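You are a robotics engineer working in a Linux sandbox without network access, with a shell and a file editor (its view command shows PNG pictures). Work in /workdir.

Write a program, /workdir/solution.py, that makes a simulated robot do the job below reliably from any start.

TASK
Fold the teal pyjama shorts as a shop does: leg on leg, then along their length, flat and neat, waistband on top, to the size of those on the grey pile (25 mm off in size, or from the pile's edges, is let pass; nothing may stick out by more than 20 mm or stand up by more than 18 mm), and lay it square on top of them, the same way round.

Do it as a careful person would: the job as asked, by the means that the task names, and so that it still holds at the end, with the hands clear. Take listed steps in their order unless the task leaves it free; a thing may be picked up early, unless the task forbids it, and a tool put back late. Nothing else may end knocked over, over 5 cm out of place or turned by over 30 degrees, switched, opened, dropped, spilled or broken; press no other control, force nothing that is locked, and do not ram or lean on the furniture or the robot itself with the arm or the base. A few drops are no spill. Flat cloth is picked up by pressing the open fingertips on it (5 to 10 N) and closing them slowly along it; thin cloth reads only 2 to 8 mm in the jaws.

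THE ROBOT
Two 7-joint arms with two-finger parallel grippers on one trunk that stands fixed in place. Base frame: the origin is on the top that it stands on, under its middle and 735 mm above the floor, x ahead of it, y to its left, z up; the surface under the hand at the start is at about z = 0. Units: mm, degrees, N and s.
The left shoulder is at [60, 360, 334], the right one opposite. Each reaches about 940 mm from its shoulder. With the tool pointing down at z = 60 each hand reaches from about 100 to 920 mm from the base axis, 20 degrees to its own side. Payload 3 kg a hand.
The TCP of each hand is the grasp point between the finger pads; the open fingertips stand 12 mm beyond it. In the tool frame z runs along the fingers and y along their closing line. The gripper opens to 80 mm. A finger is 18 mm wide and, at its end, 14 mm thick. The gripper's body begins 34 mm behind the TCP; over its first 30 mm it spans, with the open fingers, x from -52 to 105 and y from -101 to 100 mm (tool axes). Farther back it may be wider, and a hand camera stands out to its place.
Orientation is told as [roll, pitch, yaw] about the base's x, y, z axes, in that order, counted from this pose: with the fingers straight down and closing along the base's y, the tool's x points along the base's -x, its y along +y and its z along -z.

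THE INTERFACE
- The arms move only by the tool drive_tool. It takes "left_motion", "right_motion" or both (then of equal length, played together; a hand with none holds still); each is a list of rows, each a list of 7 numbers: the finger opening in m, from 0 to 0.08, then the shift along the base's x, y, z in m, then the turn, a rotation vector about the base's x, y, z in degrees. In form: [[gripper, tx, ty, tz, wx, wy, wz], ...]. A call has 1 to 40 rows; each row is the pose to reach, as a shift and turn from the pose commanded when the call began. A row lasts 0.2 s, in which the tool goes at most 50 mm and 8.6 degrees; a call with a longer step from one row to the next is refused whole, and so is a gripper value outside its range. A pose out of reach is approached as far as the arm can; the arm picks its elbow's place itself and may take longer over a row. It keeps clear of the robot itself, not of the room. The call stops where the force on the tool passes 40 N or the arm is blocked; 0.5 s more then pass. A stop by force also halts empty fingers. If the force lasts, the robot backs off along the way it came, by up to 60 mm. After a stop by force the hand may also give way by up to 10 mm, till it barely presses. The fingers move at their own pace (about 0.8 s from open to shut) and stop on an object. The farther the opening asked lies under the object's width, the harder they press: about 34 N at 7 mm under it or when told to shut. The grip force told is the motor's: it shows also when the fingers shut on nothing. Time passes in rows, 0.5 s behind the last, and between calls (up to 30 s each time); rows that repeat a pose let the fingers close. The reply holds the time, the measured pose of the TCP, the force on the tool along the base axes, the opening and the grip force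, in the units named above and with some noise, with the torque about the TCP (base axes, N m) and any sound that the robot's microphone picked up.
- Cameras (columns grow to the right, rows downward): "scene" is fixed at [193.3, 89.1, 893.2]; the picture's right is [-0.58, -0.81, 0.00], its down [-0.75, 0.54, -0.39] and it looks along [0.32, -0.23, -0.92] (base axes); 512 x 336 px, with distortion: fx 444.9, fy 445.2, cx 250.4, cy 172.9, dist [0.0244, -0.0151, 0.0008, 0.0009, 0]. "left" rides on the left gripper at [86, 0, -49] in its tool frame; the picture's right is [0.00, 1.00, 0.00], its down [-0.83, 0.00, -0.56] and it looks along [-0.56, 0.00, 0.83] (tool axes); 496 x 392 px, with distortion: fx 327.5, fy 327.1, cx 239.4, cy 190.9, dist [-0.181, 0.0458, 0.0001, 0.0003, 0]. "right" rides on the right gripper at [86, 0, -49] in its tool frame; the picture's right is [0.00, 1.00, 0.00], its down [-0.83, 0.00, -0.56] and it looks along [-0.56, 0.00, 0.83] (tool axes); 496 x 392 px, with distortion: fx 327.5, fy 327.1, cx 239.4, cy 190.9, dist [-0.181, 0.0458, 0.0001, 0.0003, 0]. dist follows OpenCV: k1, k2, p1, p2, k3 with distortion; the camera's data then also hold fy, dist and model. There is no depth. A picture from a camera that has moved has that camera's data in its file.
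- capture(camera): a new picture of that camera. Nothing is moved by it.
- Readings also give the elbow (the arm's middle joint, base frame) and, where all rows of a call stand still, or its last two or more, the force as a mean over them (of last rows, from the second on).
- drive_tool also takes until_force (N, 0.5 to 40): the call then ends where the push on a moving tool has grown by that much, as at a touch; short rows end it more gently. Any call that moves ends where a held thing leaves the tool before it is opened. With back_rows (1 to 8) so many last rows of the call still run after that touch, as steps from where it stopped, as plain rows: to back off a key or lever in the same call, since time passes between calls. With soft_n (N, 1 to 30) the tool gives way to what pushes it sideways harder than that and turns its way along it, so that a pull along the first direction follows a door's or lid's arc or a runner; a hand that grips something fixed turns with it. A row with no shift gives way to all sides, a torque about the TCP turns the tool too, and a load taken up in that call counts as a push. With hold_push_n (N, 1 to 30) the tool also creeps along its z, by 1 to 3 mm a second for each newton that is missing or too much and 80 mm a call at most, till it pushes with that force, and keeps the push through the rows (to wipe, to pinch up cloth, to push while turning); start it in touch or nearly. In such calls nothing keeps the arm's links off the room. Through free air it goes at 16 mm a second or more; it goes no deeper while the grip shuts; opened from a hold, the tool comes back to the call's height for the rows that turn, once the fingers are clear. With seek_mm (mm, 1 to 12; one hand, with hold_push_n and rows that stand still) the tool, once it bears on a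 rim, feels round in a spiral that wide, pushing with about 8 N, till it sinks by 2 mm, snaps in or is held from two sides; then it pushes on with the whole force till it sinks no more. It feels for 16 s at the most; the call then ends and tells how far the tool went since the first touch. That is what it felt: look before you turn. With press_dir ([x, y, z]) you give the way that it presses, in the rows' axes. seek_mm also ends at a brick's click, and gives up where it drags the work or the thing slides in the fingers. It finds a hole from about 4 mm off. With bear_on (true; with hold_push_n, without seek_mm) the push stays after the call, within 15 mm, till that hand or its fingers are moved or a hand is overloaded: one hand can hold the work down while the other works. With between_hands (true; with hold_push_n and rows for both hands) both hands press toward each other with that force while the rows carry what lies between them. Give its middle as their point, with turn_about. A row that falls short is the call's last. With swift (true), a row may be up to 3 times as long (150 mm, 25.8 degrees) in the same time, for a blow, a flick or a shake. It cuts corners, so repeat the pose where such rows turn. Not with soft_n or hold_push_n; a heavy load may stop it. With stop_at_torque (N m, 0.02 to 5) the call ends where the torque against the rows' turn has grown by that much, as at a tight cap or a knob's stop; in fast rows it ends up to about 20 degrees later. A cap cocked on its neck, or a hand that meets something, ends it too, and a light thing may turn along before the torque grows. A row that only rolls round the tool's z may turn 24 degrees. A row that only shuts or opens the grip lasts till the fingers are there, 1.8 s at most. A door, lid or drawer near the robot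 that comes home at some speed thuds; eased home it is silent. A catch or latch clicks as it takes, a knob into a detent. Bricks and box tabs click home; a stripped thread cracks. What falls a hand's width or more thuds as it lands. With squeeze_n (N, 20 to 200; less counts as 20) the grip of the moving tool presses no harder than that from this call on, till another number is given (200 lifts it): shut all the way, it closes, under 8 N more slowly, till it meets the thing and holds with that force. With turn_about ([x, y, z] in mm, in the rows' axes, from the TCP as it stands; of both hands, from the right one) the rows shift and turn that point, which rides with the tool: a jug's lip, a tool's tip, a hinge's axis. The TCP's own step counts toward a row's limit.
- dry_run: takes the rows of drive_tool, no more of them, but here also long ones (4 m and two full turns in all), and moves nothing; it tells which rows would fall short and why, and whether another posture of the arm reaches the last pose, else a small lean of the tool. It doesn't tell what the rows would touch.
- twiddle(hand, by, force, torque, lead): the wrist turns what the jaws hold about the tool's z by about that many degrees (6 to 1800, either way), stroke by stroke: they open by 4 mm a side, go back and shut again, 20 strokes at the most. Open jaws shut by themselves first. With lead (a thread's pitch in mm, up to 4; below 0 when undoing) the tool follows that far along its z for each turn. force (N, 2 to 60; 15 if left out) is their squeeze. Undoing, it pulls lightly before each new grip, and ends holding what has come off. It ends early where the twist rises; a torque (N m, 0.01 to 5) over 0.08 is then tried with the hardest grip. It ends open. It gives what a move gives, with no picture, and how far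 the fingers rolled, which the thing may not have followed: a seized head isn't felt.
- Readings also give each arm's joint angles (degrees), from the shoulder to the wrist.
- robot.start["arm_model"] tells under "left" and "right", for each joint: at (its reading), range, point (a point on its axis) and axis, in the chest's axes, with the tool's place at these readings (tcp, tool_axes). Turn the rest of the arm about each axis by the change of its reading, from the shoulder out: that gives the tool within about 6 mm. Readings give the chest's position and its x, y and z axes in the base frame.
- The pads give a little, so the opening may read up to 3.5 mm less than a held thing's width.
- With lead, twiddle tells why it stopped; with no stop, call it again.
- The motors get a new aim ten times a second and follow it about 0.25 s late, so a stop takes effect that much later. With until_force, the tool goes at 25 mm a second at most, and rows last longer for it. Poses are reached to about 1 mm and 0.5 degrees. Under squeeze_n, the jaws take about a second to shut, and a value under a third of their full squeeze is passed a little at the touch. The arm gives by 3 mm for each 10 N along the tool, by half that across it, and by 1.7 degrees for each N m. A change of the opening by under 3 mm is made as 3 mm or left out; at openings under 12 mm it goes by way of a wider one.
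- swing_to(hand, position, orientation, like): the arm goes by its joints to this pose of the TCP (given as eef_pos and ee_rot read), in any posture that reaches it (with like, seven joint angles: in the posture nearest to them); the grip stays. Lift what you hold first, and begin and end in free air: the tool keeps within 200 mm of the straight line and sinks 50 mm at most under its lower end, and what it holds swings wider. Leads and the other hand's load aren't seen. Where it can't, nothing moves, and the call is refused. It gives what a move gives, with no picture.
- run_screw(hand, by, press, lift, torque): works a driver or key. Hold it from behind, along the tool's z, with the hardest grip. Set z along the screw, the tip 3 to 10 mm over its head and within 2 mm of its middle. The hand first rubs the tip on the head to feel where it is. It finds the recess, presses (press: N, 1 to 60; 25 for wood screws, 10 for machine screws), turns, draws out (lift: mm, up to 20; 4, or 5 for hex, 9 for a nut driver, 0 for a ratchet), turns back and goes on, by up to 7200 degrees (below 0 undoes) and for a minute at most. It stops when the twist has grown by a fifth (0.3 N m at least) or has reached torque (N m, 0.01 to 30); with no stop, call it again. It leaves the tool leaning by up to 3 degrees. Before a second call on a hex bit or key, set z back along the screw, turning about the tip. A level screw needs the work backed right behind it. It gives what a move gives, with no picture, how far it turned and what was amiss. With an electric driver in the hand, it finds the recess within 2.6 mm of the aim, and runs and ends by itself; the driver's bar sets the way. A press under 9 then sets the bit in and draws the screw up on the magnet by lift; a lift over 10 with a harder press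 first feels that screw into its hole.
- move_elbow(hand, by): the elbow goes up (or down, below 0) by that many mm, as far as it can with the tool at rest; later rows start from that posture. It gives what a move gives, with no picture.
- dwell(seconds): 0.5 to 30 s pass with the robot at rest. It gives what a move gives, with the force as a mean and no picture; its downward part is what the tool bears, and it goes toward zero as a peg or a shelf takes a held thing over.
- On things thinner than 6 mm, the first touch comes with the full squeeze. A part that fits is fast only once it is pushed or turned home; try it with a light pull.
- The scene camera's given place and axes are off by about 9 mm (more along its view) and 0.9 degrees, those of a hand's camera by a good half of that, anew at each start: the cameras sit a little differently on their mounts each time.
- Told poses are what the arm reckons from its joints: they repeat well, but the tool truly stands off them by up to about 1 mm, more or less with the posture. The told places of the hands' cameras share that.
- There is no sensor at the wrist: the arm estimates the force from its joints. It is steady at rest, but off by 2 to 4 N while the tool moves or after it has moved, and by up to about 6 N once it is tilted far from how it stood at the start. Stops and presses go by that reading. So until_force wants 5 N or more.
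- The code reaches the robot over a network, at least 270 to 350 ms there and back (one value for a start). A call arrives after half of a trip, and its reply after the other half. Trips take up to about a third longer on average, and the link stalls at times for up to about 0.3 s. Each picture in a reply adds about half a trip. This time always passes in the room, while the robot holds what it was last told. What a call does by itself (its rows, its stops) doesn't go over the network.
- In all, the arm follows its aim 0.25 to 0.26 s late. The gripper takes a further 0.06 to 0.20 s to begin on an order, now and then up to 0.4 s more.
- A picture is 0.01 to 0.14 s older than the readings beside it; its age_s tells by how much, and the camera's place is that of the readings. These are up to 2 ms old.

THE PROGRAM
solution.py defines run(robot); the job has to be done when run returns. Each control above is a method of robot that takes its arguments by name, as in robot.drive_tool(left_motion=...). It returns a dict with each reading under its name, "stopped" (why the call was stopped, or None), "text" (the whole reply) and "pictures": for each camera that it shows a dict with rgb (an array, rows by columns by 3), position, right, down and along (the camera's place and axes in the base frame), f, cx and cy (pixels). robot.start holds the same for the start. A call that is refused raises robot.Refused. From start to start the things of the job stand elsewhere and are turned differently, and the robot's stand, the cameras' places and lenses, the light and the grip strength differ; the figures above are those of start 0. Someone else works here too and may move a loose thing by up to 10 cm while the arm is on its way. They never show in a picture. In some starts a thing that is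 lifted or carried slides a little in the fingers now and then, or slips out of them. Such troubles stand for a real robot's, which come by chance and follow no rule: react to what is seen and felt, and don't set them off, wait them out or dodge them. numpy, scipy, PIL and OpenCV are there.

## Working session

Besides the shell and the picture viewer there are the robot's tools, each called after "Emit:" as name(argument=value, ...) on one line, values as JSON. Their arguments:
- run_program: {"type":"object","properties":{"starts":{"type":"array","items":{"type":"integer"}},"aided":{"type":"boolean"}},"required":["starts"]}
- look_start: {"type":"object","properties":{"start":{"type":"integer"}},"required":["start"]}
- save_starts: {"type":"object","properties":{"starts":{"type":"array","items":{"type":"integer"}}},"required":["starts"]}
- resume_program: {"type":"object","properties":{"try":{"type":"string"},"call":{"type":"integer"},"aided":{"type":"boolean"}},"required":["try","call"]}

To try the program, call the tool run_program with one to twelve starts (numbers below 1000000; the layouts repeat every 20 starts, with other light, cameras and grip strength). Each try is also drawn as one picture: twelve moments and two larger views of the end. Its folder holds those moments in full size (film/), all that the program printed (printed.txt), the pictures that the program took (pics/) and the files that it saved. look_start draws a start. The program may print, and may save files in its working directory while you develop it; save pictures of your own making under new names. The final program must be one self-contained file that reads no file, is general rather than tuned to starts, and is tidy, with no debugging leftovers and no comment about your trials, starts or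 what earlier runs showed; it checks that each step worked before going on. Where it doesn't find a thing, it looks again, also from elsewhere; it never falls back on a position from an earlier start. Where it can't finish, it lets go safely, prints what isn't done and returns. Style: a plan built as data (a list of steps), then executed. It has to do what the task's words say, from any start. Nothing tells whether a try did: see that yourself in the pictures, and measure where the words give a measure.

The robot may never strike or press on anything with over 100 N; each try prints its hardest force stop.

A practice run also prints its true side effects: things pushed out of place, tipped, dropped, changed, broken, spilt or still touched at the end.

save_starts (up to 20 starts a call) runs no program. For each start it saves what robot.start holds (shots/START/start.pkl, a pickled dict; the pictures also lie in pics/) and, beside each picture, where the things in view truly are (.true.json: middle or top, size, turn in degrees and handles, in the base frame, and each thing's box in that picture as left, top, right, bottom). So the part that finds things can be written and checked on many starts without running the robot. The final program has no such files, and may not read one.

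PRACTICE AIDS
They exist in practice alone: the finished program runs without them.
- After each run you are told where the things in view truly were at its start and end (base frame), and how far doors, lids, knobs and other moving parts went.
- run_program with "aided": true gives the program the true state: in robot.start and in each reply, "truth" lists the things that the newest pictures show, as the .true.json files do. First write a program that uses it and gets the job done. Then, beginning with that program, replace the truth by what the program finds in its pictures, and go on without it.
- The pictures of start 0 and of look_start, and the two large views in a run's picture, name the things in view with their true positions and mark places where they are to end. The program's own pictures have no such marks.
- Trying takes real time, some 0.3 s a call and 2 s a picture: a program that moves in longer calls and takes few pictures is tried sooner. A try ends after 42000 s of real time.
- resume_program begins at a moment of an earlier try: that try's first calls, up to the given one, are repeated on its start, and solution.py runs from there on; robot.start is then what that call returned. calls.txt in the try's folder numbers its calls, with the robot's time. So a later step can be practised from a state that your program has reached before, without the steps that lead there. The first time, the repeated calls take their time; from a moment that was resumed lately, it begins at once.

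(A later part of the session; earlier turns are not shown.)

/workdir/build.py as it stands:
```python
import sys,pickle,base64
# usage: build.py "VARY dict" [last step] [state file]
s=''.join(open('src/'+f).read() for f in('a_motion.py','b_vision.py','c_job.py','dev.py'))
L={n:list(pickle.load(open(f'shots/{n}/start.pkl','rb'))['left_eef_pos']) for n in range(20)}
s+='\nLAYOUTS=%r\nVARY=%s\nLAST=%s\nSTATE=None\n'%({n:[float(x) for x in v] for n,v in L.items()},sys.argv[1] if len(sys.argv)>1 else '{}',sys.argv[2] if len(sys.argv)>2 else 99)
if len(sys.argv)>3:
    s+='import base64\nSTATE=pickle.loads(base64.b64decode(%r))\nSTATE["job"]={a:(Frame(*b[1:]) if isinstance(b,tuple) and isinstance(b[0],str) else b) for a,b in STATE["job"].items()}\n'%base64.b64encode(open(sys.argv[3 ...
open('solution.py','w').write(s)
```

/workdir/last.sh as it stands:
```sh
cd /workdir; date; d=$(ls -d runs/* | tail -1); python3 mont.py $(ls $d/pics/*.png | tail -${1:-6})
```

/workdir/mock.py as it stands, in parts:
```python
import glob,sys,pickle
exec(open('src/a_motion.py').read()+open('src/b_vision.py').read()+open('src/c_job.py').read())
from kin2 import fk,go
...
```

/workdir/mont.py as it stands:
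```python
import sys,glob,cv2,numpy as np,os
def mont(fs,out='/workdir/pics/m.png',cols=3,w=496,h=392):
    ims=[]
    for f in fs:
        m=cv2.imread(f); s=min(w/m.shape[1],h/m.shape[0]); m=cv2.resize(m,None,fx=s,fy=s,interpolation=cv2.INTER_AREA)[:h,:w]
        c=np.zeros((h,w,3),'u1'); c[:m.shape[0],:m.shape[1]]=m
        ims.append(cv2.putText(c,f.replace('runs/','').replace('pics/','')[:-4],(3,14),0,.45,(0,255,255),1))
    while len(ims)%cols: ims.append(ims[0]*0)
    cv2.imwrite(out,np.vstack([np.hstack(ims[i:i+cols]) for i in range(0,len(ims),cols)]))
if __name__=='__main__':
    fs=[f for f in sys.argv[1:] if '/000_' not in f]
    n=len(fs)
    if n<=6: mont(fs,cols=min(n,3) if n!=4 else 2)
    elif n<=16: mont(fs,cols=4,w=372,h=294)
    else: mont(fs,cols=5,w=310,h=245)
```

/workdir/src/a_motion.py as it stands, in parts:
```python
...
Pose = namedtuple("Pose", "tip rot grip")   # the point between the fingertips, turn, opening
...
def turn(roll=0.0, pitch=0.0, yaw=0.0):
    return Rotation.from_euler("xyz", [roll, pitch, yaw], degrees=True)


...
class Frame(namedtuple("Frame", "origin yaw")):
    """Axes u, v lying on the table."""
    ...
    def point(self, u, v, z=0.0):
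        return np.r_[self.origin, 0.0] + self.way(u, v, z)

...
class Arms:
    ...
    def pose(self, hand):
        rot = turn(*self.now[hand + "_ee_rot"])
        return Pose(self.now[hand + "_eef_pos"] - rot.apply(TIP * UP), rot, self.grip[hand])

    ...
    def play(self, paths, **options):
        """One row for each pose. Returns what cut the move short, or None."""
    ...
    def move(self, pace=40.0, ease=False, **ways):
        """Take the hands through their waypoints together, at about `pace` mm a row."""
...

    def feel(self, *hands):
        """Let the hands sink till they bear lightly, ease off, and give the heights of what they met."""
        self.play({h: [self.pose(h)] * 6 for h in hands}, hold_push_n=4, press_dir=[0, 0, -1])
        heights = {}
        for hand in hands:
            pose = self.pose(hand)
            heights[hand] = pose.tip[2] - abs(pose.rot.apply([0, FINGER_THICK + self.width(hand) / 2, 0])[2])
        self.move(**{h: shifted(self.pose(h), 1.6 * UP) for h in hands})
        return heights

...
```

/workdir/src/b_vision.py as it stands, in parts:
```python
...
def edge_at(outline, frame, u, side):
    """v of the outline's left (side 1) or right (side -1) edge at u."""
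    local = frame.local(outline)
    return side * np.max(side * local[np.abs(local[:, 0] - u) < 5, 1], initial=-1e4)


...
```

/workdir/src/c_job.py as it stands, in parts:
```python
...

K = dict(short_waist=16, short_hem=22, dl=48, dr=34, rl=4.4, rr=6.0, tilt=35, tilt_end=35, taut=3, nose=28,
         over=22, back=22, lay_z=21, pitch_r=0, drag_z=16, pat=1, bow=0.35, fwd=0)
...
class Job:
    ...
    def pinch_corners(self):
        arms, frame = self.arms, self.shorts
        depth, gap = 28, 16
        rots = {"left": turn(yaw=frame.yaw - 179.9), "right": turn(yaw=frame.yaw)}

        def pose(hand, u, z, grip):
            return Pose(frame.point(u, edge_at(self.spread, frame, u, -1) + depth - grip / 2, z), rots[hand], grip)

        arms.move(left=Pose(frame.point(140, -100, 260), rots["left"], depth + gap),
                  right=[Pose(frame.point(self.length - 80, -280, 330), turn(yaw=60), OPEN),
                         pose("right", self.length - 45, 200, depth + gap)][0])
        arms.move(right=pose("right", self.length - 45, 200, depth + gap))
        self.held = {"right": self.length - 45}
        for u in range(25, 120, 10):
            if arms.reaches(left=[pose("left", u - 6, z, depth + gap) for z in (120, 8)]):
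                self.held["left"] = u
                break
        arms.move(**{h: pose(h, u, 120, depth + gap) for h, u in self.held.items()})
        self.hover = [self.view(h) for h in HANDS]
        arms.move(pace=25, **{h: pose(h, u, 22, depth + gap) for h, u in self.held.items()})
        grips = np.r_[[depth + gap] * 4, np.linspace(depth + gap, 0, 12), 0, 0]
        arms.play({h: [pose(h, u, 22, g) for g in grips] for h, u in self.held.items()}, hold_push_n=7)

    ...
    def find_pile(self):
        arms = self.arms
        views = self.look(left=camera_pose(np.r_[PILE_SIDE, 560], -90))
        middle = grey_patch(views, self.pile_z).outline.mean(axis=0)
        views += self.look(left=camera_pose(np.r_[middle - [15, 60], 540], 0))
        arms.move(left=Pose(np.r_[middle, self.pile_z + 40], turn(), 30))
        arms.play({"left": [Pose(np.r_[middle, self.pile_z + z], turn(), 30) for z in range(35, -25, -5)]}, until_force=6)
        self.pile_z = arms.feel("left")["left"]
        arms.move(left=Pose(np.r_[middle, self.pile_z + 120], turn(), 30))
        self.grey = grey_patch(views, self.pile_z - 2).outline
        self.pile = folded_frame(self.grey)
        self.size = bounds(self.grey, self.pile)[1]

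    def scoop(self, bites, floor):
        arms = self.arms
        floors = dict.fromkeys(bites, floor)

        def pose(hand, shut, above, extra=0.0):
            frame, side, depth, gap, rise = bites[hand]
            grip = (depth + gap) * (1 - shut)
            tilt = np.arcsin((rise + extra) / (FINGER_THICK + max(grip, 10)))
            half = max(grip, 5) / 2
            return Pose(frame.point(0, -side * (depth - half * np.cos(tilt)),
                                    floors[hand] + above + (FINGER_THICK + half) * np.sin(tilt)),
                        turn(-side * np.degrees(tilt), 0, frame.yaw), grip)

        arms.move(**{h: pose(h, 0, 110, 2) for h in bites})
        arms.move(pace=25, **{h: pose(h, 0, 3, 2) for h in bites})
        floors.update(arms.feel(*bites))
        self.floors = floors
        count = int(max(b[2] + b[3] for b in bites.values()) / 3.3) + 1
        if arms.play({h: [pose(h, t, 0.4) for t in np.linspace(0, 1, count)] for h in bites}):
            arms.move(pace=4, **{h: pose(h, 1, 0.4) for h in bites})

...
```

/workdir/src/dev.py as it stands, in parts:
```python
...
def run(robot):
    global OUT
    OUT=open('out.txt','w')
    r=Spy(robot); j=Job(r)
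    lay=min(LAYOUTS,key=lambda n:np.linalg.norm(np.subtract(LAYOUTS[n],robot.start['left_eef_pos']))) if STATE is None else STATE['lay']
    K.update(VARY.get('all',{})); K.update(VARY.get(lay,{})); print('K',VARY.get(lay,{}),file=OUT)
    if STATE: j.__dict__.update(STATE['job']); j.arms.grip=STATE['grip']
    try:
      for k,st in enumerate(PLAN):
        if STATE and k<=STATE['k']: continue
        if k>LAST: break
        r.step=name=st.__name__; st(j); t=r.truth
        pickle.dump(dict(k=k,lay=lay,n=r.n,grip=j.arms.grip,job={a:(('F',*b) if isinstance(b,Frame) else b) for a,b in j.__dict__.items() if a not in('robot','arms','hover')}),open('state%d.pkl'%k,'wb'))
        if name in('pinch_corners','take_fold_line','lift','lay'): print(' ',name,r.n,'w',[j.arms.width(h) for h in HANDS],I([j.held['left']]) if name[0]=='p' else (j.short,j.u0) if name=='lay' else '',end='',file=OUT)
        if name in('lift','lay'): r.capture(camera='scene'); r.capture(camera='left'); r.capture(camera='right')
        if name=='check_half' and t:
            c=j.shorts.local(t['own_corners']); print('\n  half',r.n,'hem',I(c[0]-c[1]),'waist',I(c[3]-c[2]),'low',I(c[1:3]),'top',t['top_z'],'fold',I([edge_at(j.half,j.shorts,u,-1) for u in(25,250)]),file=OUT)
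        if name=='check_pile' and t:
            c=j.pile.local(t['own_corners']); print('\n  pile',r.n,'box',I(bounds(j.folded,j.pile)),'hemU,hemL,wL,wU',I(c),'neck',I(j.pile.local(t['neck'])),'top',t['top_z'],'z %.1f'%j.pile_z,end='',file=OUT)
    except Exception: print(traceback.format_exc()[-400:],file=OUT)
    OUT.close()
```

Emit:
run_program(starts=[0], aided=true)

```text
start 0: the program ran to its end; ended at 188 s after 117 calls; force stops 1, the hardest at 43 N; side effects: none; picture: runs/021_start0/film.png
truly, at the start (base frame, mm): teal pyjama shorts middle [464.0, -69.0, 10.0], its own corners (two of the hem, then the upper outer ends) [[696.0, -391.0, 13.0], [708.0, 244.0, 13.0], [227.0, 135.0, 14.0], [219.0, -258.0, 18.0]], the middle of its top edge [222.0, -64.0, 9.0], 100% lying open; pressing board middle [462.0, -69.0, 4.0], turned 89.0 degrees; folded grey shorts middle [507.0, 490.0, 24.0], turned 97.0 degrees; folded grey shorts middle [514.0, 488.0, 8.0], turned 95.0 degrees
truly, at the end (base frame, mm): teal pyjama shorts middle [434.0, 424.0, 35.0], its own corners (two of the hem, then the upper outer ends) [[520.0, 94.0, 15.0], [421.0, 643.0, 12.0], [371.0, 625.0, 8.0], [260.0, 288.0, 1.0]], the middle of its top edge [369.0, 434.0, 1.0], 49% lying open; pressing board middle [462.0, -69.0, 4.0], turned 89.0 degrees
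skip pat -69 -52
skip pat -69 62
```

```bash
cd /workdir && sh last.sh 14; d=$(ls -d runs/* | tail -1); ls $d; cat $d/out.txt; tail -3 $d/log.txt
```

```text
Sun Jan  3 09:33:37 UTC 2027
calls.txt
film
film.png
log.txt
out.txt
pics
printed.txt
solution.py
state0.pkl
state1.pkl
state10.pkl
state11.pkl
state2.pkl
state3.pkl
state4.pkl
state5.pkl
state6.pkl
state7.pkl
state8.pkl
state9.pkl
K {}
  pinch_corners 16 w [8.4, 0.0] 25
  half 24 hem -236,-572 waist 5,-34 low 478,318 -0,196 top 41.0 fold -9,-49
  take_fold_line 38 w [7.2, 1.8]   lift 39 w [3.6, 0.0]   lay 45 w [3.6, 0.0] (64, -22)
  pile 56 box -94,-214 264,328 hemU,hemL,wL,wU 107,-235 69,320 17,308 -130,-13 neck -6,119 top 74.0 z 30.7
  pile 89 box -96,-214 265,328 hemU,hemL,wL,wU 107,-235 69,321 17,309 -130,-14 neck -5,119 top 74.0 z 30.787 pat drive_tool t 184.5  | l 558 624 90.8 r -0 0 6 f 1 2 -1 w 29.6 e 476 | r 520 -169 262.0 r 0 0 0 f 2 0 1 w 80.0 e -336
88 check_pile drive_tool t 187.6  | l 566 486 480.6 r 0 24 0 f -0 2 -1 w 79.6 e 398 | r 520 -169 262.0 r 0 0 0 f 2 -0 1 w 80.0 e -336
89 check_pile cap left 520,94,15 421,643,12 371,625,8 260,288,1 top 74.0
```

View /workdir/pics/m.png

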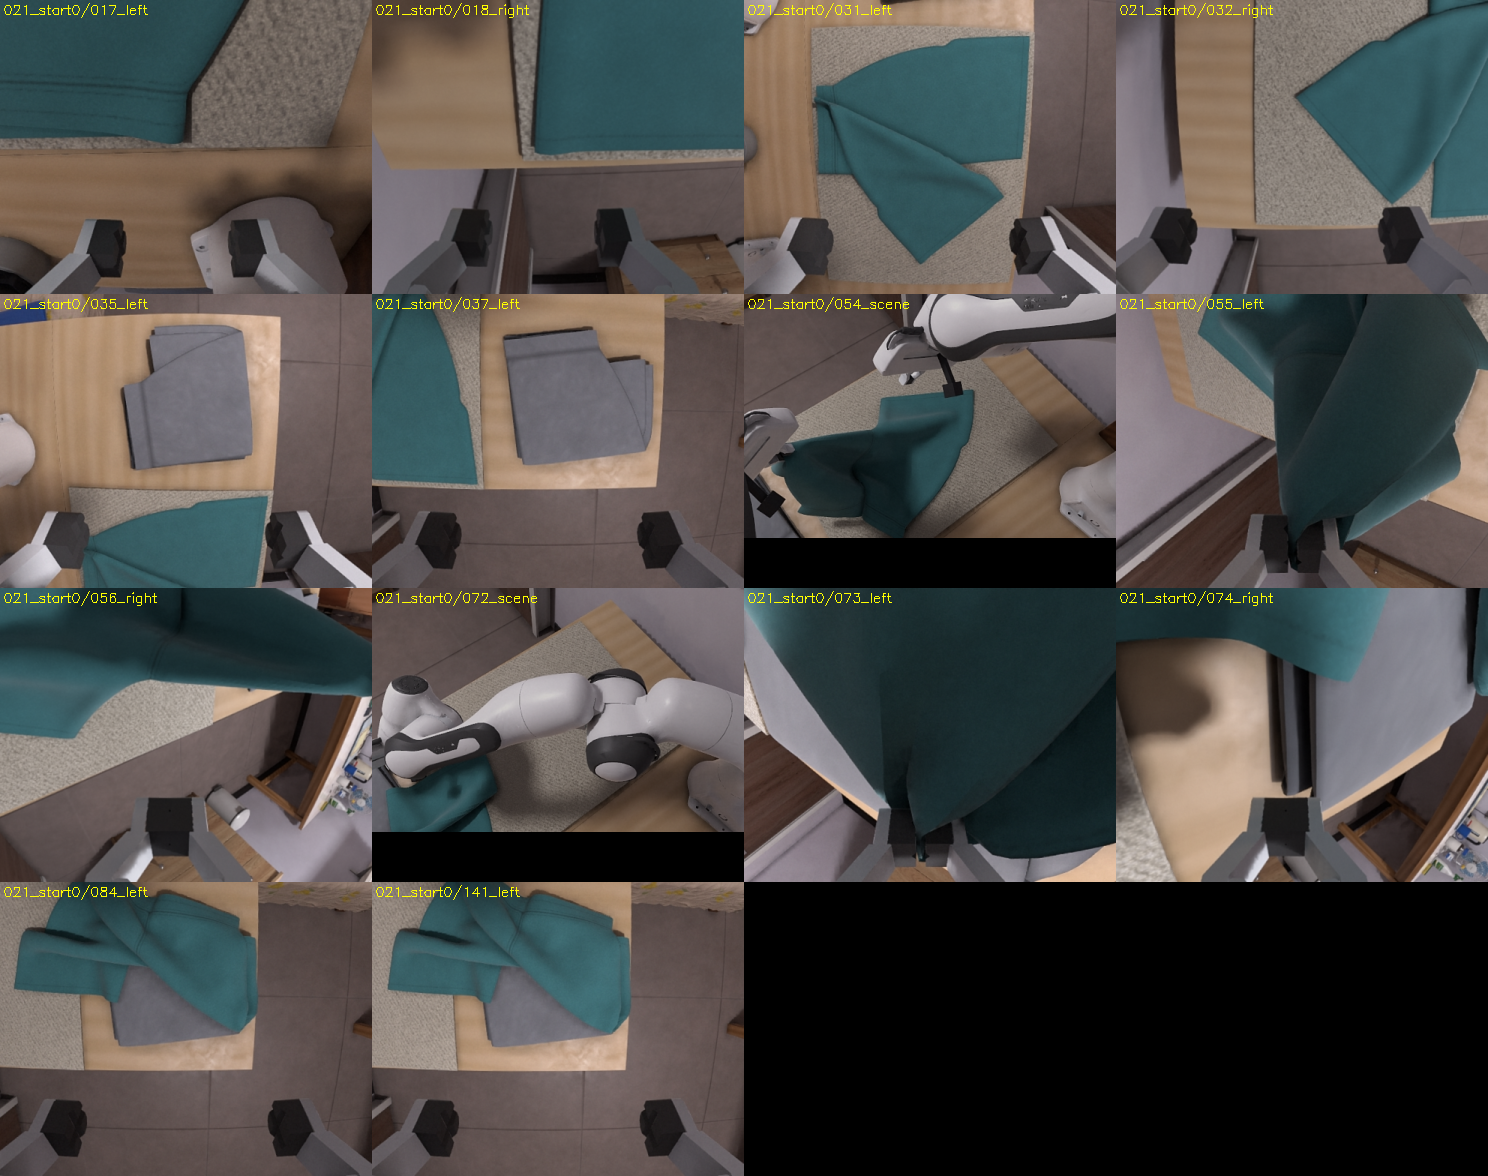

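```bash
cd /workdir && grep -v dry runs/021_start0/log.txt | sed -n '10,19p;27,48p' | cut -c1-220; grep dry runs/021_start0/log.txt | sed -n '1,3p;9,11p'; grep -n -A3 pinch runs/006_start0/printed.txt | head -4;  sed -n 16,20p runs/021_start0/calls.txt | cut -c1-200
```

```text
10 pinch_corners drive_tool t 16.9  | l 361 -166 272.0 r -0 0 179 f 1 1 1 w 44.0 e 240 | r 617 -352 341.6 r 0 0 60 f 2 1 1 w 80.0 e -357
11 pinch_corners drive_tool t 19.6  | l 361 -165 272.0 r 0 0 179 f 1 1 1 w 44.0 e 240 | r 651 -381 212.3 r -0 0 -2 f 1 0 2 w 44.0 e -342
12 pinch_corners drive_tool t 22.0  | l 244 -256 131.5 r 0 -0 178 f -0 2 -0 w 44.0 e 151 | r 651 -379 131.9 r 0 0 -1 f 2 1 1 w 44.0 e -331
13 pinch_corners cap left 696,-391,13 708,244,13 227,135,14 219,-258,18 top 25.0
14 pinch_corners cap right 696,-391,13 708,244,13 227,135,14 219,-258,18 top 25.0
15 pinch_corners drive_tool t 24.7  | l 244 -254 34.7 r 0 -0 179 f -1 1 -0 w 44.0 e 117 | r 651 -381 34.1 r 0 -0 -1 f 2 1 0 w 44.0 e -327
16 pinch_corners drive_tool t 29.1  | l 244 -236 23.2 r 1 0 178 f 0 -4 7 w 8.4 e 121 | r 653 -360 21.3 r -0 -0 -1 f 0 -3 7 w 0.0 e -318
17 fold_legs drive_tool t 31.3  | l 245 -201 104.0 r 0 -2 178 f 0 1 -2 w 8.0 e 174 | r 652 -305 162.7 r 1 -2 -1 f 2 1 2 w 0.0 e -316
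18 fold_legs drive_tool t 36.9  | l 255 82 85.3 r 1 -21 179 f 2 1 -1 w 3.8 e 287 | r 660 178 108.0 r 8 -18 -1 f 2 -1 2 w 0.0 e -148
19 fold_legs drive_tool t 39.0  | l 256 108 33.5 r 2 -22 178 f 2 1 0 w 40.4 e 272 | r 660 206 33.3 r 9 -18 -1 f 1 -0 2 w 39.8 e -134
27 find_pile drive_tool t 56.5  | l 559 414 460.9 r 0 24 0 f 0 2 -1 w 77.4 e 301 | r 516 -328 370.0 r -0 24 0 f 2 1 2 w 80.0 e -357
28 find_pile cap left 460,-323,15 708,244,12 227,133,14 231,99,36 top 41.0
29 find_pile drive_tool t 59.9  | l 515 475 81.9 r -0 0 -0 f 1 2 -0 w 30.0 e 292 | r 516 -328 370.1 r -0 24 0 f 2 0 2 w 80.0 e -357
30 find_pile drive_tool t 62.8 stopped in row 10 (left hand): the force on the tool passed its limit at 43 N (the reading | l 515 474 43.2 r 0 -0 0 f 0 2 3 w 30.0 e 257 | r 516 -328 370.0 r -0 24 0 f 2 0 2 w 80.0 e -357
31 find_pile drive_tool t 64.9  | l 515 474 42.7 r 0 -0 0 f -0 1 5 w 30.0 e 257 | r 516 -328 370.0 r -0 24 0 f 2 0 2 w 80.0 e -357
32 find_pile drive_tool t 66.0  | l 515 474 43.3 r 0 -0 0 f 1 2 2 w 30.0 e 257 | r 516 -328 370.0 r -0 24 0 f 2 0 2 w 80.0 e -357
33 find_pile drive_tool t 67.5  | l 515 475 161.8 r -0 -0 0 f -0 0 0 w 30.0 e 275 | r 516 -328 369.9 r -0 24 0 f 2 1 1 w 80.0 e -357
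34 take_fold_line drive_tool t 70.7  | l 477 194 133.3 r -5 0 -2 f -0 2 0 w 58.0 e 216 | r 470 -107 134.2 r 8 -0 -1 f 1 1 1 w 45.8 e -298
35 take_fold_line drive_tool t 72.5  | l 478 196 25.5 r -5 0 -1 f -0 1 0 w 58.0 e 149 | r 472 -108 26.8 r 8 0 -1 f 3 0 1 w 45.8 e -263
36 take_fold_line drive_tool t 74.7  | l 478 196 23.0 r -5 0 -1 f -0 0 4 w 58.0 e 147 | r 472 -108 25.7 r 7 -0 -1 f 3 -0 5 w 45.8 e -263
37 take_fold_line drive_tool t 75.8  | l 478 196 23.1 r -5 0 -1 f 0 0 1 w 58.0 e 147 | r 472 -108 26.9 r 8 0 -1 f 3 0 2 w 45.8 e -263
38 take_fold_line drive_tool t 85.9  | l 477 170 23.9 r -11 -0 -1 f -1 3 4 w 7.2 e 153 | r 470 -88 25.7 r 15 -0 -1 f 2 -1 1 w 1.8 e -288
39 lift drive_tool t 90.6  | l 476 197 328.6 r -35 0 -2 f 1 0 -2 w 3.6 e 268 | r 471 -72 329.1 r 35 0 -1 f 0 -2 0 w 0.0 e -354
40 lift cap scene 480,-305,14 448,228,118 441,276,101 256,125,8 top 332.0
41 lift cap left 480,-305,14 447,236,119 453,268,99 256,125,8 top 332.0
42 lift cap right 480,-305,14 448,230,118 442,276,101 256,125,8 top 332.0
43 lay drive_tool t 101.9  | l 300 543 330.9 r -35 0 6 f 1 -0 -1 w 3.6 e 288 | r 330 274 330.2 r 35 -0 6 f 1 -0 2 w 0.0 e -230
44 lay dwell t 103.7  | l 300 543 330.9 r -35 0 6 f 1 -0 -1 w 3.6 e 288 | r 330 274 330.3 r 35 -0 6 f 1 -0 2 w 0.0 e -230
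45 lay drive_tool t 109.6  | l 570 573 61.4 r -35 -0 6 f -1 0 2 w 3.6 e 523 | r 599 304 62.2 r 35 0 6 f -0 -0 3 w 0.0 e -130
46 lay cap scene 522,93,14 408,636,17 338,609,11 257,236,10 top 71.0
47 lay cap left 522,93,14 408,636,17 338,609,11 257,236,10 top 71.0
48 lay cap right 522,93,14 408,636,17 338,609,11 257,236,10 top 70.0
   dry every row is in reach
   dry right hand would fall short: row 1 (row 1: the arm is stretched; short by 66.0 mm and 1.0 degrees; no clear posture reaches the last pose from here)
   dry right hand would fall short: row 1 (row 1: the arm is stretched; short by 56.0 mm and 1.0 degrees; no clear posture reaches the last pose from here)
   dry right hand would fall short: row 1 (row 1: the arm is stretched; short by 5.0 mm and 0.0 degrees; no clear posture reaches the last pose from here)
   dry every row is in reach
   dry every row is in reach
4:4 pinch t 10.9 stop None | l 245 -236 23.0 r -0 -0 -0 f 1 -5 8 w 3.6 | r 649 -364 21.4 r -0 -0 0 f -2 -1 8 w 3.6
5-5   truth {'centre': [464, -69, 10], 'top_z': 33, 'own_corners': [[679, -378, 25], [707, 244, 13], [227, 131, 17], [223, -242, 18]], 'lies_open': 1, 'neck': [222, -64, 9]}
6-7 fold t 15.0 stop None | l 246 -200 107.0 r 0 0 0 f 2 1 -2 w 3.6 | r 651 -308 167.3 r 0 -0 -0 f 1 2 -0 w 2.4
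7-8   truth {'centre': [464, -60, 32], 'top_z': 174, 'own_corners': [[684, -322, 163], [707, 244, 13], [227, 131, 16], [223, -204, 102]], 'lies_open': 0.91, 'neck': [222, -63, 9]}
16 24.7 s drive_tool
17 29.1 s drive_tool
18 31.3 s drive_tool
19 36.9 s drive_tool
20 39.0 s drive_tool
```

```bash
cd /workdir && python3 - <<'E'
s=open('src/c_job.py').read()
s=s.replace("depth, gap = 28, 16","depth, gap = K['d1'], K['g1']").replace("K = dict(","K = dict(d1=28, g1=7, r1=0, f1=7, ")
s=s.replace('''        arms.move(pace=25, **{h: pose(h, u, 22, depth + gap) for h, u in self.held.items()})
''','''        if K['r1']:
            at = {h: frame.point(u, edge_at(self.spread, frame, u, -1))[:2] for h, u in self.held.items()}
            return self.scoop({"left": (Frame(at["left"], frame.yaw - 180), 1, depth, gap, K['r1'] + 1.5),
                               "right": (Frame(at["right"], frame.yaw), -1, depth, gap, K['r1'])}, 7, 0.5)
        arms.move(pace=25, **{h: pose(h, u, 22, depth + gap) for h, u in self.held.items()})
''').replace("hold_push_n=7","hold_push_n=K['f1']")
s=s.replace("def scoop(self, bites, floor):","def scoop(self, bites, floor, more=2):").replace("110, 2)","110, more)").replace("0, 3, 2)","0, 3, more)")
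s=s.replace('''        arms.play({"left": [Pose(np.r_[middle, self.pile_z + z], turn(), 30) for z in range(35, -25, -5)]}, until_force=6)
''','').replace('arms.feel("left")','arms.feel("left", rows=18)').replace("self.pile_z + 40]","self.pile_z + 25]")
open('src/c_job.py','w').write(s)
s=open('src/a_motion.py').read()
s=s.replace("def feel(self, *hands)","def feel(self, *hands, rows=6)").replace("[self.pose(h)] * 6","[self.pose(h)] * rows")
open('src/a_motion.py','w').write(s)
s=open('src/dev.py').read()
s=s.replace("        if name in('lift','lay'):","        if name=='pinch_corners': r.capture(camera='left'); r.capture(camera='right')\n        if name in('lift','lay'):")
open('src/dev.py','w').write(s)
E
cat > outs.sh <<'E'
cd /workdir; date; p=$(ls -d runs/* | tail -1 | cut -d_ -f1); for d in $(ls -dv ${p}_*); do echo "${d#*start} $(cat $d/out.txt)"; done
if [ -n "$1" ]; then for d in $(ls -dv ${p}_*); do ls $d/pics/*$1.png | tail -${2:-1} | head -${3:-1}; done | xargs python3 mont.py; fi
E
python3 build.py "{0:dict(r1=2.6),3:dict(r1=2.6),8:dict(r1=2.6),16:dict(r1=2.6,d1=36),2:dict(r1=2.6,d1=36),6:dict(r1=2.6,d1=22),13:dict(d1=44,g1=-8),14:dict(d1=44,g1=-8),18:dict(d1=54,g1=-14),10:dict(d1=38,g1=7),1:dict(d1=38,g1=7),4:dict(d1=28,g1=7)}" 3
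```

```text
(no output)
```

Emit:
run_program(starts=[0,1,2,3,4,6,8,10,13,14,16,18], aided=true)

```text
start 0: the program ran to its end; ended at 52 s after 26 calls; force stops 0; side effects: none; picture: runs/022_start0/film.png
truly, at the start (base frame, mm): teal pyjama shorts middle [464.0, -69.0, 10.0], its own corners (two of the hem, then the upper outer ends) [[696.0, -391.0, 13.0], [708.0, 244.0, 13.0], [227.0, 135.0, 14.0], [219.0, -258.0, 18.0]], the middle of its top edge [222.0, -64.0, 9.0], 100% lying open; pressing board middle [462.0, -69.0, 4.0], turned 89.0 degrees; folded grey shorts middle [507.0, 490.0, 24.0], turned 97.0 degrees; folded grey shorts middle [514.0, 488.0, 8.0], turned 95.0 degrees
truly, at the end (base frame, mm): teal pyjama shorts middle [464.0, 72.0, 13.0], its own corners (two of the hem, then the upper outer ends) [[695.0, 232.0, 22.0], [708.0, 245.0, 9.0], [226.0, 136.0, 12.0], [222.0, 120.0, 30.0]], the middle of its top edge [222.0, -63.0, 12.0], 52% lying open; pressing board middle [462.0, -69.0, 4.0], turned 89.0 degrees; folded grey shorts middle [514.0, 488.0, 8.0], turned 95.0 degrees; folded grey shorts middle [507.0, 490.0, 24.0], turned 97.0 degrees

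start 1: the program ran to its end; ended at 43 s after 23 calls; force stops 0; side effects: none; picture: runs/022_start1/film.png
truly, at the start (base frame, mm): teal pyjama shorts middle [448.0, -98.0, 10.0], its own corners (two of the hem, then the upper outer ends) [[686.0, -416.0, 13.0], [686.0, 219.0, 13.0], [207.0, 101.0, 14.0], [207.0, -293.0, 18.0]], the middle of its top edge [206.0, -98.0, 9.0], 100% lying open; pressing board middle [446.0, -98.0, 4.0], turned 90.0 degrees; folded grey shorts middle [482.0, 442.0, 24.0], turned 85.0 degrees; folded grey shorts middle [489.0, 436.0, 8.0], turned 82.0 degrees
truly, at the end (base frame, mm): teal pyjama shorts middle [445.0, 41.0, 14.0], its own corners (two of the hem, then the upper outer ends) [[678.0, 152.0, 19.0], [686.0, 220.0, 11.0], [207.0, 101.0, 13.0], [215.0, 66.0, 45.0]], the middle of its top edge [206.0, -96.0, 15.0], 51% lying open; pressing board middle [446.0, -98.0, 4.0], turned 90.0 degrees; folded grey shorts middle [482.0, 442.0, 24.0], turned 85.0 degrees; folded grey shorts middle [489.0, 436.0, 8.0], turned 82.0 degrees

start 2: the program ran to its end; ended at 47 s after 26 calls; force stops 0; side effects: pyjama shorts is still touched; picture: runs/022_start2/film.png
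truly, at the start (base frame, mm): teal pyjama shorts middle [444.0, -61.0, 10.0], its own corners (two of the hem, then the upper outer ends) [[706.0, -359.0, 13.0], [656.0, 274.0, 13.0], [188.0, 118.0, 14.0], [219.0, -274.0, 18.0]], the middle of its top edge [203.0, -80.0, 9.0], 100% lying open; pressing board middle [442.0, -61.0, 4.0], turned 94.0 degrees; folded grey shorts middle [494.0, 517.0, 24.0], turned 98.0 degrees; folded grey shorts middle [501.0, 514.0, 8.0], turned 95.0 degrees
truly, at the end (base frame, mm): teal pyjama shorts middle [429.0, 85.0, 14.0], its own corners (two of the hem, then the upper outer ends) [[644.0, 195.0, 41.0], [656.0, 274.0, 11.0], [188.0, 118.0, 12.0], [214.0, 57.0, 54.0]], the middle of its top edge [202.0, -69.0, 24.0], 50% lying open; pressing board middle [442.0, -61.0, 4.0], turned 94.0 degrees; folded grey shorts middle [501.0, 514.0, 8.0], turned 95.0 degrees; folded grey shorts middle [494.0, 517.0, 24.0], turned 98.0 degrees

start 3: the program ran to its end; ended at 45 s after 27 calls; force stops 0; side effects: pyjama shorts is still touched; picture: runs/022_start3/film.png
truly, at the start (base frame, mm): teal pyjama shorts middle [416.0, -34.0, 10.0], its own corners (two of the hem, then the upper outer ends) [[656.0, -350.0, 13.0], [652.0, 284.0, 13.0], [173.0, 163.0, 14.0], [176.0, -231.0, 18.0]], the middle of its top edge [174.0, -36.0, 9.0], 100% lying open; pressing board middle [414.0, -34.0, 4.0], turned 90.0 degrees; folded grey shorts middle [467.0, 507.0, 24.0], turned 98.0 degrees; folded grey shorts middle [473.0, 504.0, 8.0], turned 96.0 degrees
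truly, at the end (base frame, mm): teal pyjama shorts middle [413.0, 111.0, 13.0], its own corners (two of the hem, then the upper outer ends) [[641.0, 227.0, 40.0], [652.0, 285.0, 10.0], [173.0, 164.0, 12.0], [178.0, 142.0, 47.0]], the middle of its top edge [175.0, -30.0, 19.0], 51% lying open; pressing board middle [414.0, -34.0, 4.0], turned 90.0 degrees; folded grey shorts middle [473.0, 504.0, 8.0], turned 96.0 degrees; folded grey shorts middle [467.0, 507.0, 24.0], turned 98.0 degrees

start 4: the program ran to its end; ended at 43 s after 23 calls; force stops 0; side effects: none; picture: runs/022_start4/film.png
truly, at the start (base frame, mm): teal pyjama shorts middle [428.0, -50.0, 10.0], its own corners (two of the hem, then the upper outer ends) [[658.0, -372.0, 13.0], [673.0, 262.0, 13.0], [191.0, 154.0, 14.0], [182.0, -239.0, 18.0]], the middle of its top edge [186.0, -44.0, 9.0], 100% lying open; pressing board middle [426.0, -50.0, 4.0], turned 89.0 degrees; folded grey shorts middle [517.0, 492.0, 24.0], turned 89.0 degrees; folded grey shorts middle [526.0, 491.0, 8.0], turned 86.0 degrees
truly, at the end (base frame, mm): teal pyjama shorts middle [428.0, 95.0, 13.0], its own corners (two of the hem, then the upper outer ends) [[657.0, 194.0, 33.0], [672.0, 263.0, 11.0], [191.0, 153.0, 14.0], [199.0, 125.0, 51.0]], the middle of its top edge [186.0, -39.0, 18.0], 51% lying open; folded grey shorts middle [517.0, 492.0, 24.0], turned 89.0 degrees; folded grey shorts middle [526.0, 491.0, 8.0], turned 86.0 degrees; pressing board middle [426.0, -50.0, 4.0], turned 89.0 degrees

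start 6: the program ran to its end; ended at 43 s after 25 calls; force stops 0; side effects: pyjama shorts is still touched; picture: runs/022_start6/film.png
truly, at the start (base frame, mm): teal pyjama shorts middle [462.0, -20.0, 10.0], its own corners (two of the hem, then the upper outer ends) [[700.0, -337.0, 13.0], [700.0, 297.0, 13.0], [220.0, 178.0, 14.0], [221.0, -215.0, 18.0]], the middle of its top edge [220.0, -20.0, 9.0], 100% lying open; pressing board middle [460.0, -20.0, 4.0], turned 90.0 degrees; folded grey shorts middle [496.0, 523.0, 24.0], turned 89.0 degrees
truly, at the end (base frame, mm): teal pyjama shorts middle [459.0, 121.0, 13.0], its own corners (two of the hem, then the upper outer ends) [[691.0, 248.0, 39.0], [700.0, 298.0, 12.0], [220.0, 179.0, 13.0], [224.0, 155.0, 45.0]], the middle of its top edge [220.0, -16.0, 18.0], 51% lying open; pressing board middle [460.0, -20.0, 4.0], turned 90.0 degrees; folded grey shorts middle [504.0, 523.0, 8.0], turned 87.0 degrees; folded grey shorts middle [496.0, 523.0, 24.0], turned 89.0 degrees

start 8: the program ran to its end; ended at 44 s after 26 calls; force stops 1, the hardest at 40 N; side effects: pyjama shorts is still touched; picture: runs/022_start8/film.png
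truly, at the start (base frame, mm): teal pyjama shorts middle [431.0, -106.0, 10.0], its own corners (two of the hem, then the upper outer ends) [[663.0, -428.0, 13.0], [676.0, 206.0, 13.0], [194.0, 97.0, 14.0], [187.0, -296.0, 18.0]], the middle of its top edge [190.0, -102.0, 9.0], 100% lying open; folded grey shorts middle [518.0, 451.0, 24.0], turned 89.0 degrees; pressing board middle [430.0, -106.0, 4.0], turned 89.0 degrees; folded grey shorts middle [526.0, 450.0, 8.0], turned 86.0 degrees
truly, at the end (base frame, mm): teal pyjama shorts middle [432.0, 35.0, 13.0], its own corners (two of the hem, then the upper outer ends) [[665.0, 167.0, 27.0], [676.0, 206.0, 12.0], [194.0, 98.0, 12.0], [201.0, 67.0, 44.0]], the middle of its top edge [190.0, -99.0, 15.0], 51% lying open; pressing board middle [430.0, -106.0, 4.0], turned 89.0 degrees; folded grey shorts middle [526.0, 450.0, 8.0], turned 86.0 degrees; folded grey shorts middle [518.0, 451.0, 24.0], turned 89.0 degrees

start 10: the program ran to its end; ended at 42 s after 23 calls; force stops 0; side effects: none; picture: runs/022_start10/film.png
truly, at the start (base frame, mm): teal pyjama shorts middle [469.0, -49.0, 10.0], its own corners (two of the hem, then the upper outer ends) [[707.0, -367.0, 13.0], [708.0, 268.0, 13.0], [228.0, 150.0, 14.0], [228.0, -243.0, 18.0]], the middle of its top edge [227.0, -48.0, 9.0], 100% lying open; pressing board middle [467.0, -49.0, 4.0], turned 90.0 degrees; folded grey shorts middle [504.0, 504.0, 24.0], turned 101.0 degrees
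truly, at the end (base frame, mm): teal pyjama shorts middle [465.0, 89.0, 14.0], its own corners (two of the hem, then the upper outer ends) [[704.0, 186.0, 14.0], [707.0, 269.0, 12.0], [228.0, 149.0, 13.0], [220.0, 123.0, 30.0]], the middle of its top edge [228.0, -48.0, 11.0], 51% lying open; pressing board middle [467.0, -49.0, 4.0], turned 90.0 degrees; folded grey shorts middle [510.0, 500.0, 8.0], turned 98.0 degrees; folded grey shorts middle [504.0, 504.0, 24.0], turned 101.0 degrees

start 13: the program ran to its end; ended at 41 s after 23 calls; force stops 0; side effects: none; picture: runs/022_start13/film.png
truly, at the start (base frame, mm): teal pyjama shorts middle [444.0, -90.0, 10.0], its own corners (two of the hem, then the upper outer ends) [[706.0, -388.0, 13.0], [658.0, 245.0, 13.0], [189.0, 90.0, 14.0], [219.0, -302.0, 18.0]], the middle of its top edge [203.0, -108.0, 9.0], 100% lying open; folded grey shorts middle [458.0, 459.0, 24.0], turned 95.0 degrees; folded grey shorts middle [465.0, 458.0, 8.0], turned 93.0 degrees; pressing board middle [443.0, -90.0, 4.0], turned 94.0 degrees
truly, at the end (base frame, mm): teal pyjama shorts middle [433.0, 36.0, 13.0], its own corners (two of the hem, then the upper outer ends) [[658.0, 184.0, 22.0], [658.0, 245.0, 11.0], [189.0, 90.0, 13.0], [211.0, 14.0, 44.0]], the middle of its top edge [203.0, -108.0, 9.0], 56% lying open; pressing board middle [443.0, -90.0, 4.0], turned 94.0 degrees; folded grey shorts middle [465.0, 458.0, 8.0], turned 93.0 degrees; folded grey shorts middle [458.0, 459.0, 24.0], turned 95.0 degrees

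start 14: the program ran to its end; ended at 47 s after 27 calls; force stops 0; side effects: none; picture: runs/022_start14/film.png
truly, at the start (base frame, mm): teal pyjama shorts middle [443.0, -54.0, 10.0], its own corners (two of the hem, then the upper outer ends) [[661.0, -386.0, 13.0], [700.0, 248.0, 13.0], [214.0, 159.0, 14.0], [190.0, -234.0, 18.0]], the middle of its top edge [201.0, -39.0, 9.0], 100% lying open; folded grey shorts middle [532.0, 526.0, 24.0], turned 92.0 degrees; folded grey shorts middle [540.0, 527.0, 8.0], turned 90.0 degrees; pressing board middle [441.0, -54.0, 4.0], turned 86.0 degrees
truly, at the end (base frame, mm): teal pyjama shorts middle [449.0, 71.0, 13.0], its own corners (two of the hem, then the upper outer ends) [[693.0, 179.0, 26.0], [700.0, 248.0, 11.0], [214.0, 159.0, 13.0], [228.0, 84.0, 44.0]], the middle of its top edge [201.0, -39.0, 9.0], 56% lying open

start 16: the program ran to its end; ended at 49 s after 27 calls; force stops 0; side effects: none; picture: runs/022_start16/film.png
truly, at the start (base frame, mm): teal pyjama shorts middle [453.0, -169.0, 10.0], its own corners (two of the hem, then the upper outer ends) [[705.0, -476.0, 13.0], [677.0, 158.0, 13.0], [203.0, 18.0, 14.0], [221.0, -375.0, 18.0]], the middle of its top edge [212.0, -180.0, 9.0], 100% lying open; pressing board middle [451.0, -169.0, 4.0], turned 93.0 degrees; folded grey shorts middle [456.0, 402.0, 24.0], turned 86.0 degrees; folded grey shorts middle [464.0, 397.0, 8.0], turned 83.0 degrees
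truly, at the end (base frame, mm): teal pyjama shorts middle [444.0, -30.0, 14.0], its own corners (two of the hem, then the upper outer ends) [[675.0, 96.0, 17.0], [677.0, 159.0, 11.0], [203.0, 19.0, 12.0], [207.0, -9.0, 42.0]], the middle of its top edge [212.0, -179.0, 12.0], 51% lying open; pressing board middle [451.0, -169.0, 4.0], turned 93.0 degrees; folded grey shorts middle [456.0, 402.0, 24.0], turned 86.0 degrees; folded grey shorts middle [464.0, 397.0, 8.0], turned 83.0 degrees

start 18: the program ran to its end; ended at 50 s after 27 calls; force stops 0; side effects: none; picture: runs/022_start18/film.png
truly, at the start (base frame, mm): teal pyjama shorts middle [448.0, -61.0, 10.0], its own corners (two of the hem, then the upper outer ends) [[668.0, -391.0, 13.0], [704.0, 243.0, 13.0], [218.0, 151.0, 14.0], [197.0, -242.0, 18.0]], the middle of its top edge [207.0, -47.0, 9.0], 100% lying open; folded grey shorts middle [448.0, 497.0, 24.0], turned 95.0 degrees; folded grey shorts middle [455.0, 496.0, 8.0], turned 92.0 degrees; pressing board middle [446.0, -61.0, 4.0], turned 87.0 degrees
truly, at the end (base frame, mm): teal pyjama shorts middle [454.0, 60.0, 14.0], its own corners (two of the hem, then the upper outer ends) [[700.0, 162.0, 24.0], [703.0, 243.0, 12.0], [218.0, 150.0, 13.0], [229.0, 69.0, 49.0]], the middle of its top edge [207.0, -47.0, 9.0], 57% lying open
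```

```bash
cd /workdir && bash outs.sh left
```

```text
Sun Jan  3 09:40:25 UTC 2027
0 K {'r1': 2.6}
  pinch_corners 19 w [8.6, 6.6] 25ame=st.__name__; st(j); t=r.truth
                             ~~^^^
  File "solution.py", line 389, in fold_legs
    arms.move(pace=20, **{h: shifted(p, frame.way(0, 28, 70)) for h, p in ends.items()})
    ~~~~~~~~~^^^^^^^^^^^^^^^^^^^^^^^^^^^^^^^^^^^^^^^^^^^^^^^^^^^^^^^^^^^^^^^^^^^^^^^^^^^
  File "solution.py", line 124, in move
    raise Failed(trouble)
<run_path>.Failed: a pose is out of reach
1 K {'d1': 38, 'g1': 7}
  pinch_corners 16 w [4.4, 3.6] 25ame=st.__name__; st(j); t=r.truth
                             ~~^^^
  File "solution.py", line 389, in fold_legs
    arms.move(pace=20, **{h: shifted(p, frame.way(0, 28, 70)) for h, p in ends.items()})
    ~~~~~~~~~^^^^^^^^^^^^^^^^^^^^^^^^^^^^^^^^^^^^^^^^^^^^^^^^^^^^^^^^^^^^^^^^^^^^^^^^^^^
  File "solution.py", line 124, in move
    raise Failed(trouble)
<run_path>.Failed: a pose is out of reach
2 K {'r1': 2.6, 'd1': 36}
  pinch_corners 19 w [5.2, 3.2] 25ame=st.__name__; st(j); t=r.truth
                             ~~^^^
  File "solution.py", line 389, in fold_legs
    arms.move(pace=20, **{h: shifted(p, frame.way(0, 28, 70)) for h, p in ends.items()})
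    ~~~~~~~~~^^^^^^^^^^^^^^^^^^^^^^^^^^^^^^^^^^^^^^^^^^^^^^^^^^^^^^^^^^^^^^^^^^^^^^^^^^^
  File "solution.py", line 124, in move
    raise Failed(trouble)
<run_path>.Failed: a pose is out of reach
3 K {'r1': 2.6}
  STOP 19 pinch_corners stopped in row 10 (right hand): the held thing left the tool; the comm
  pinch_corners 20 w [7.8, 2.0] 25ame=st.__name__; st(j); t=r.truth
                             ~~^^^
  File "solution.py", line 389, in fold_legs
    arms.move(pace=20, **{h: shifted(p, frame.way(0, 28, 70)) for h, p in ends.items()})
    ~~~~~~~~~^^^^^^^^^^^^^^^^^^^^^^^^^^^^^^^^^^^^^^^^^^^^^^^^^^^^^^^^^^^^^^^^^^^^^^^^^^^
  File "solution.py", line 124, in move
    raise Failed(trouble)
<run_path>.Failed: a pose is out of reach
4 K {'d1': 28, 'g1': 7}
  pinch_corners 16 w [3.3, 2.2] 25ame=st.__name__; st(j); t=r.truth
                             ~~^^^
  File "solution.py", line 389, in fold_legs
    arms.move(pace=20, **{h: shifted(p, frame.way(0, 28, 70)) for h, p in ends.items()})
    ~~~~~~~~~^^^^^^^^^^^^^^^^^^^^^^^^^^^^^^^^^^^^^^^^^^^^^^^^^^^^^^^^^^^^^^^^^^^^^^^^^^^
  File "solution.py", line 124, in move
    raise Failed(trouble)
<run_path>.Failed: a pose is out of reach
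6 K {'r1': 2.6, 'd1': 22}
  pinch_corners 19 w [7.9, 1.6] 25r.step=name=st.__name__; st(j); t=r.truth
                             ~~^^^
  File "solution.py", line 388, in fold_legs
    arms.move(pace=14, **{h: shifted(p, frame.way(0, 15)) for h, p in ends.items()})
    ~~~~~~~~~^^^^^^^^^^^^^^^^^^^^^^^^^^^^^^^^^^^^^^^^^^^^^^^^^^^^^^^^^^^^^^^^^^^^^^^
  File "solution.py", line 124, in move
    raise Failed(trouble)
<run_path>.Failed: a pose is out of reach
8 K {'r1': 2.6}
  STOP 17 pinch_corners stopped in row 4 (right hand): the force on the tool passed its limit 
  STOP 19 pinch_corners stopped in row 10 (right hand): the held thing left the tool; the comm
  pinch_corners 20 w [7.8, 1.8] 25r.step=name=st.__name__; st(j); t=r.truth
                             ~~^^^
  File "solution.py", line 388, in fold_legs
    arms.move(pace=14, **{h: shifted(p, frame.way(0, 15)) for h, p in ends.items()})
    ~~~~~~~~~^^^^^^^^^^^^^^^^^^^^^^^^^^^^^^^^^^^^^^^^^^^^^^^^^^^^^^^^^^^^^^^^^^^^^^^
  File "solution.py", line 124, in move
    raise Failed(trouble)
<run_path>.Failed: a pose is out of reach
10 K {'d1': 38, 'g1': 7}
  pinch_corners 16 w [8.3, 3.6] 25ame=st.__name__; st(j); t=r.truth
                             ~~^^^
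  File "solution.py", line 389, in fold_legs
    arms.move(pace=20, **{h: shifted(p, frame.way(0, 28, 70)) for h, p in ends.items()})
    ~~~~~~~~~^^^^^^^^^^^^^^^^^^^^^^^^^^^^^^^^^^^^^^^^^^^^^^^^^^^^^^^^^^^^^^^^^^^^^^^^^^^
  File "solution.py", line 124, in move
    raise Failed(trouble)
<run_path>.Failed: a pose is out of reach
13 K {'d1': 44, 'g1': -8}
  pinch_corners 16 w [2.7, 2.4] 25ame=st.__name__; st(j); t=r.truth
                             ~~^^^
  File "solution.py", line 389, in fold_legs
    arms.move(pace=20, **{h: shifted(p, frame.way(0, 28, 70)) for h, p in ends.items()})
    ~~~~~~~~~^^^^^^^^^^^^^^^^^^^^^^^^^^^^^^^^^^^^^^^^^^^^^^^^^^^^^^^^^^^^^^^^^^^^^^^^^^^
  File "solution.py", line 124, in move
    raise Failed(trouble)
<run_path>.Failed: a pose is out of reach
14 K {'d1': 44, 'g1': -8}
  pinch_corners 16 w [2.5, 2.5] 25
  half 26 hem -3,-69 waist 19,-74 low 478,318 -1,198 top 44.0 fold -21,-18
16 K {'r1': 2.6, 'd1': 36}
  pinch_corners 19 w [3.0, 2.4] 25move(left=Pose(frame.point(90, 170, 330), turn(yaw=-150), OPEN),
    ~~~~~~~~~~~~~~^^^^^^^^^^^^^^^^^^^^^^^^^^^^^^^^^^^^^^^^^^^^^^^^^^^^^^^^^^^^
                   right=Pose(frame.point(380, -150, 330), turn(), OPEN))
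                   ^^^^^^^^^^^^^^^^^^^^^^^^^^^^^^^^^^^^^^^^^^^^^^^^^^^^^^
  File "solution.py", line 124, in move
    raise Failed(trouble)
<run_path>.Failed: a pose is out of reach
18 K {'d1': 54, 'g1': -14}
  pinch_corners 16 w [2.8, 4.7] 25
  half 26 hem 2,-81 waist 16,-80 low 478,317 -1,197 top 49.0 fold -28,-27
```

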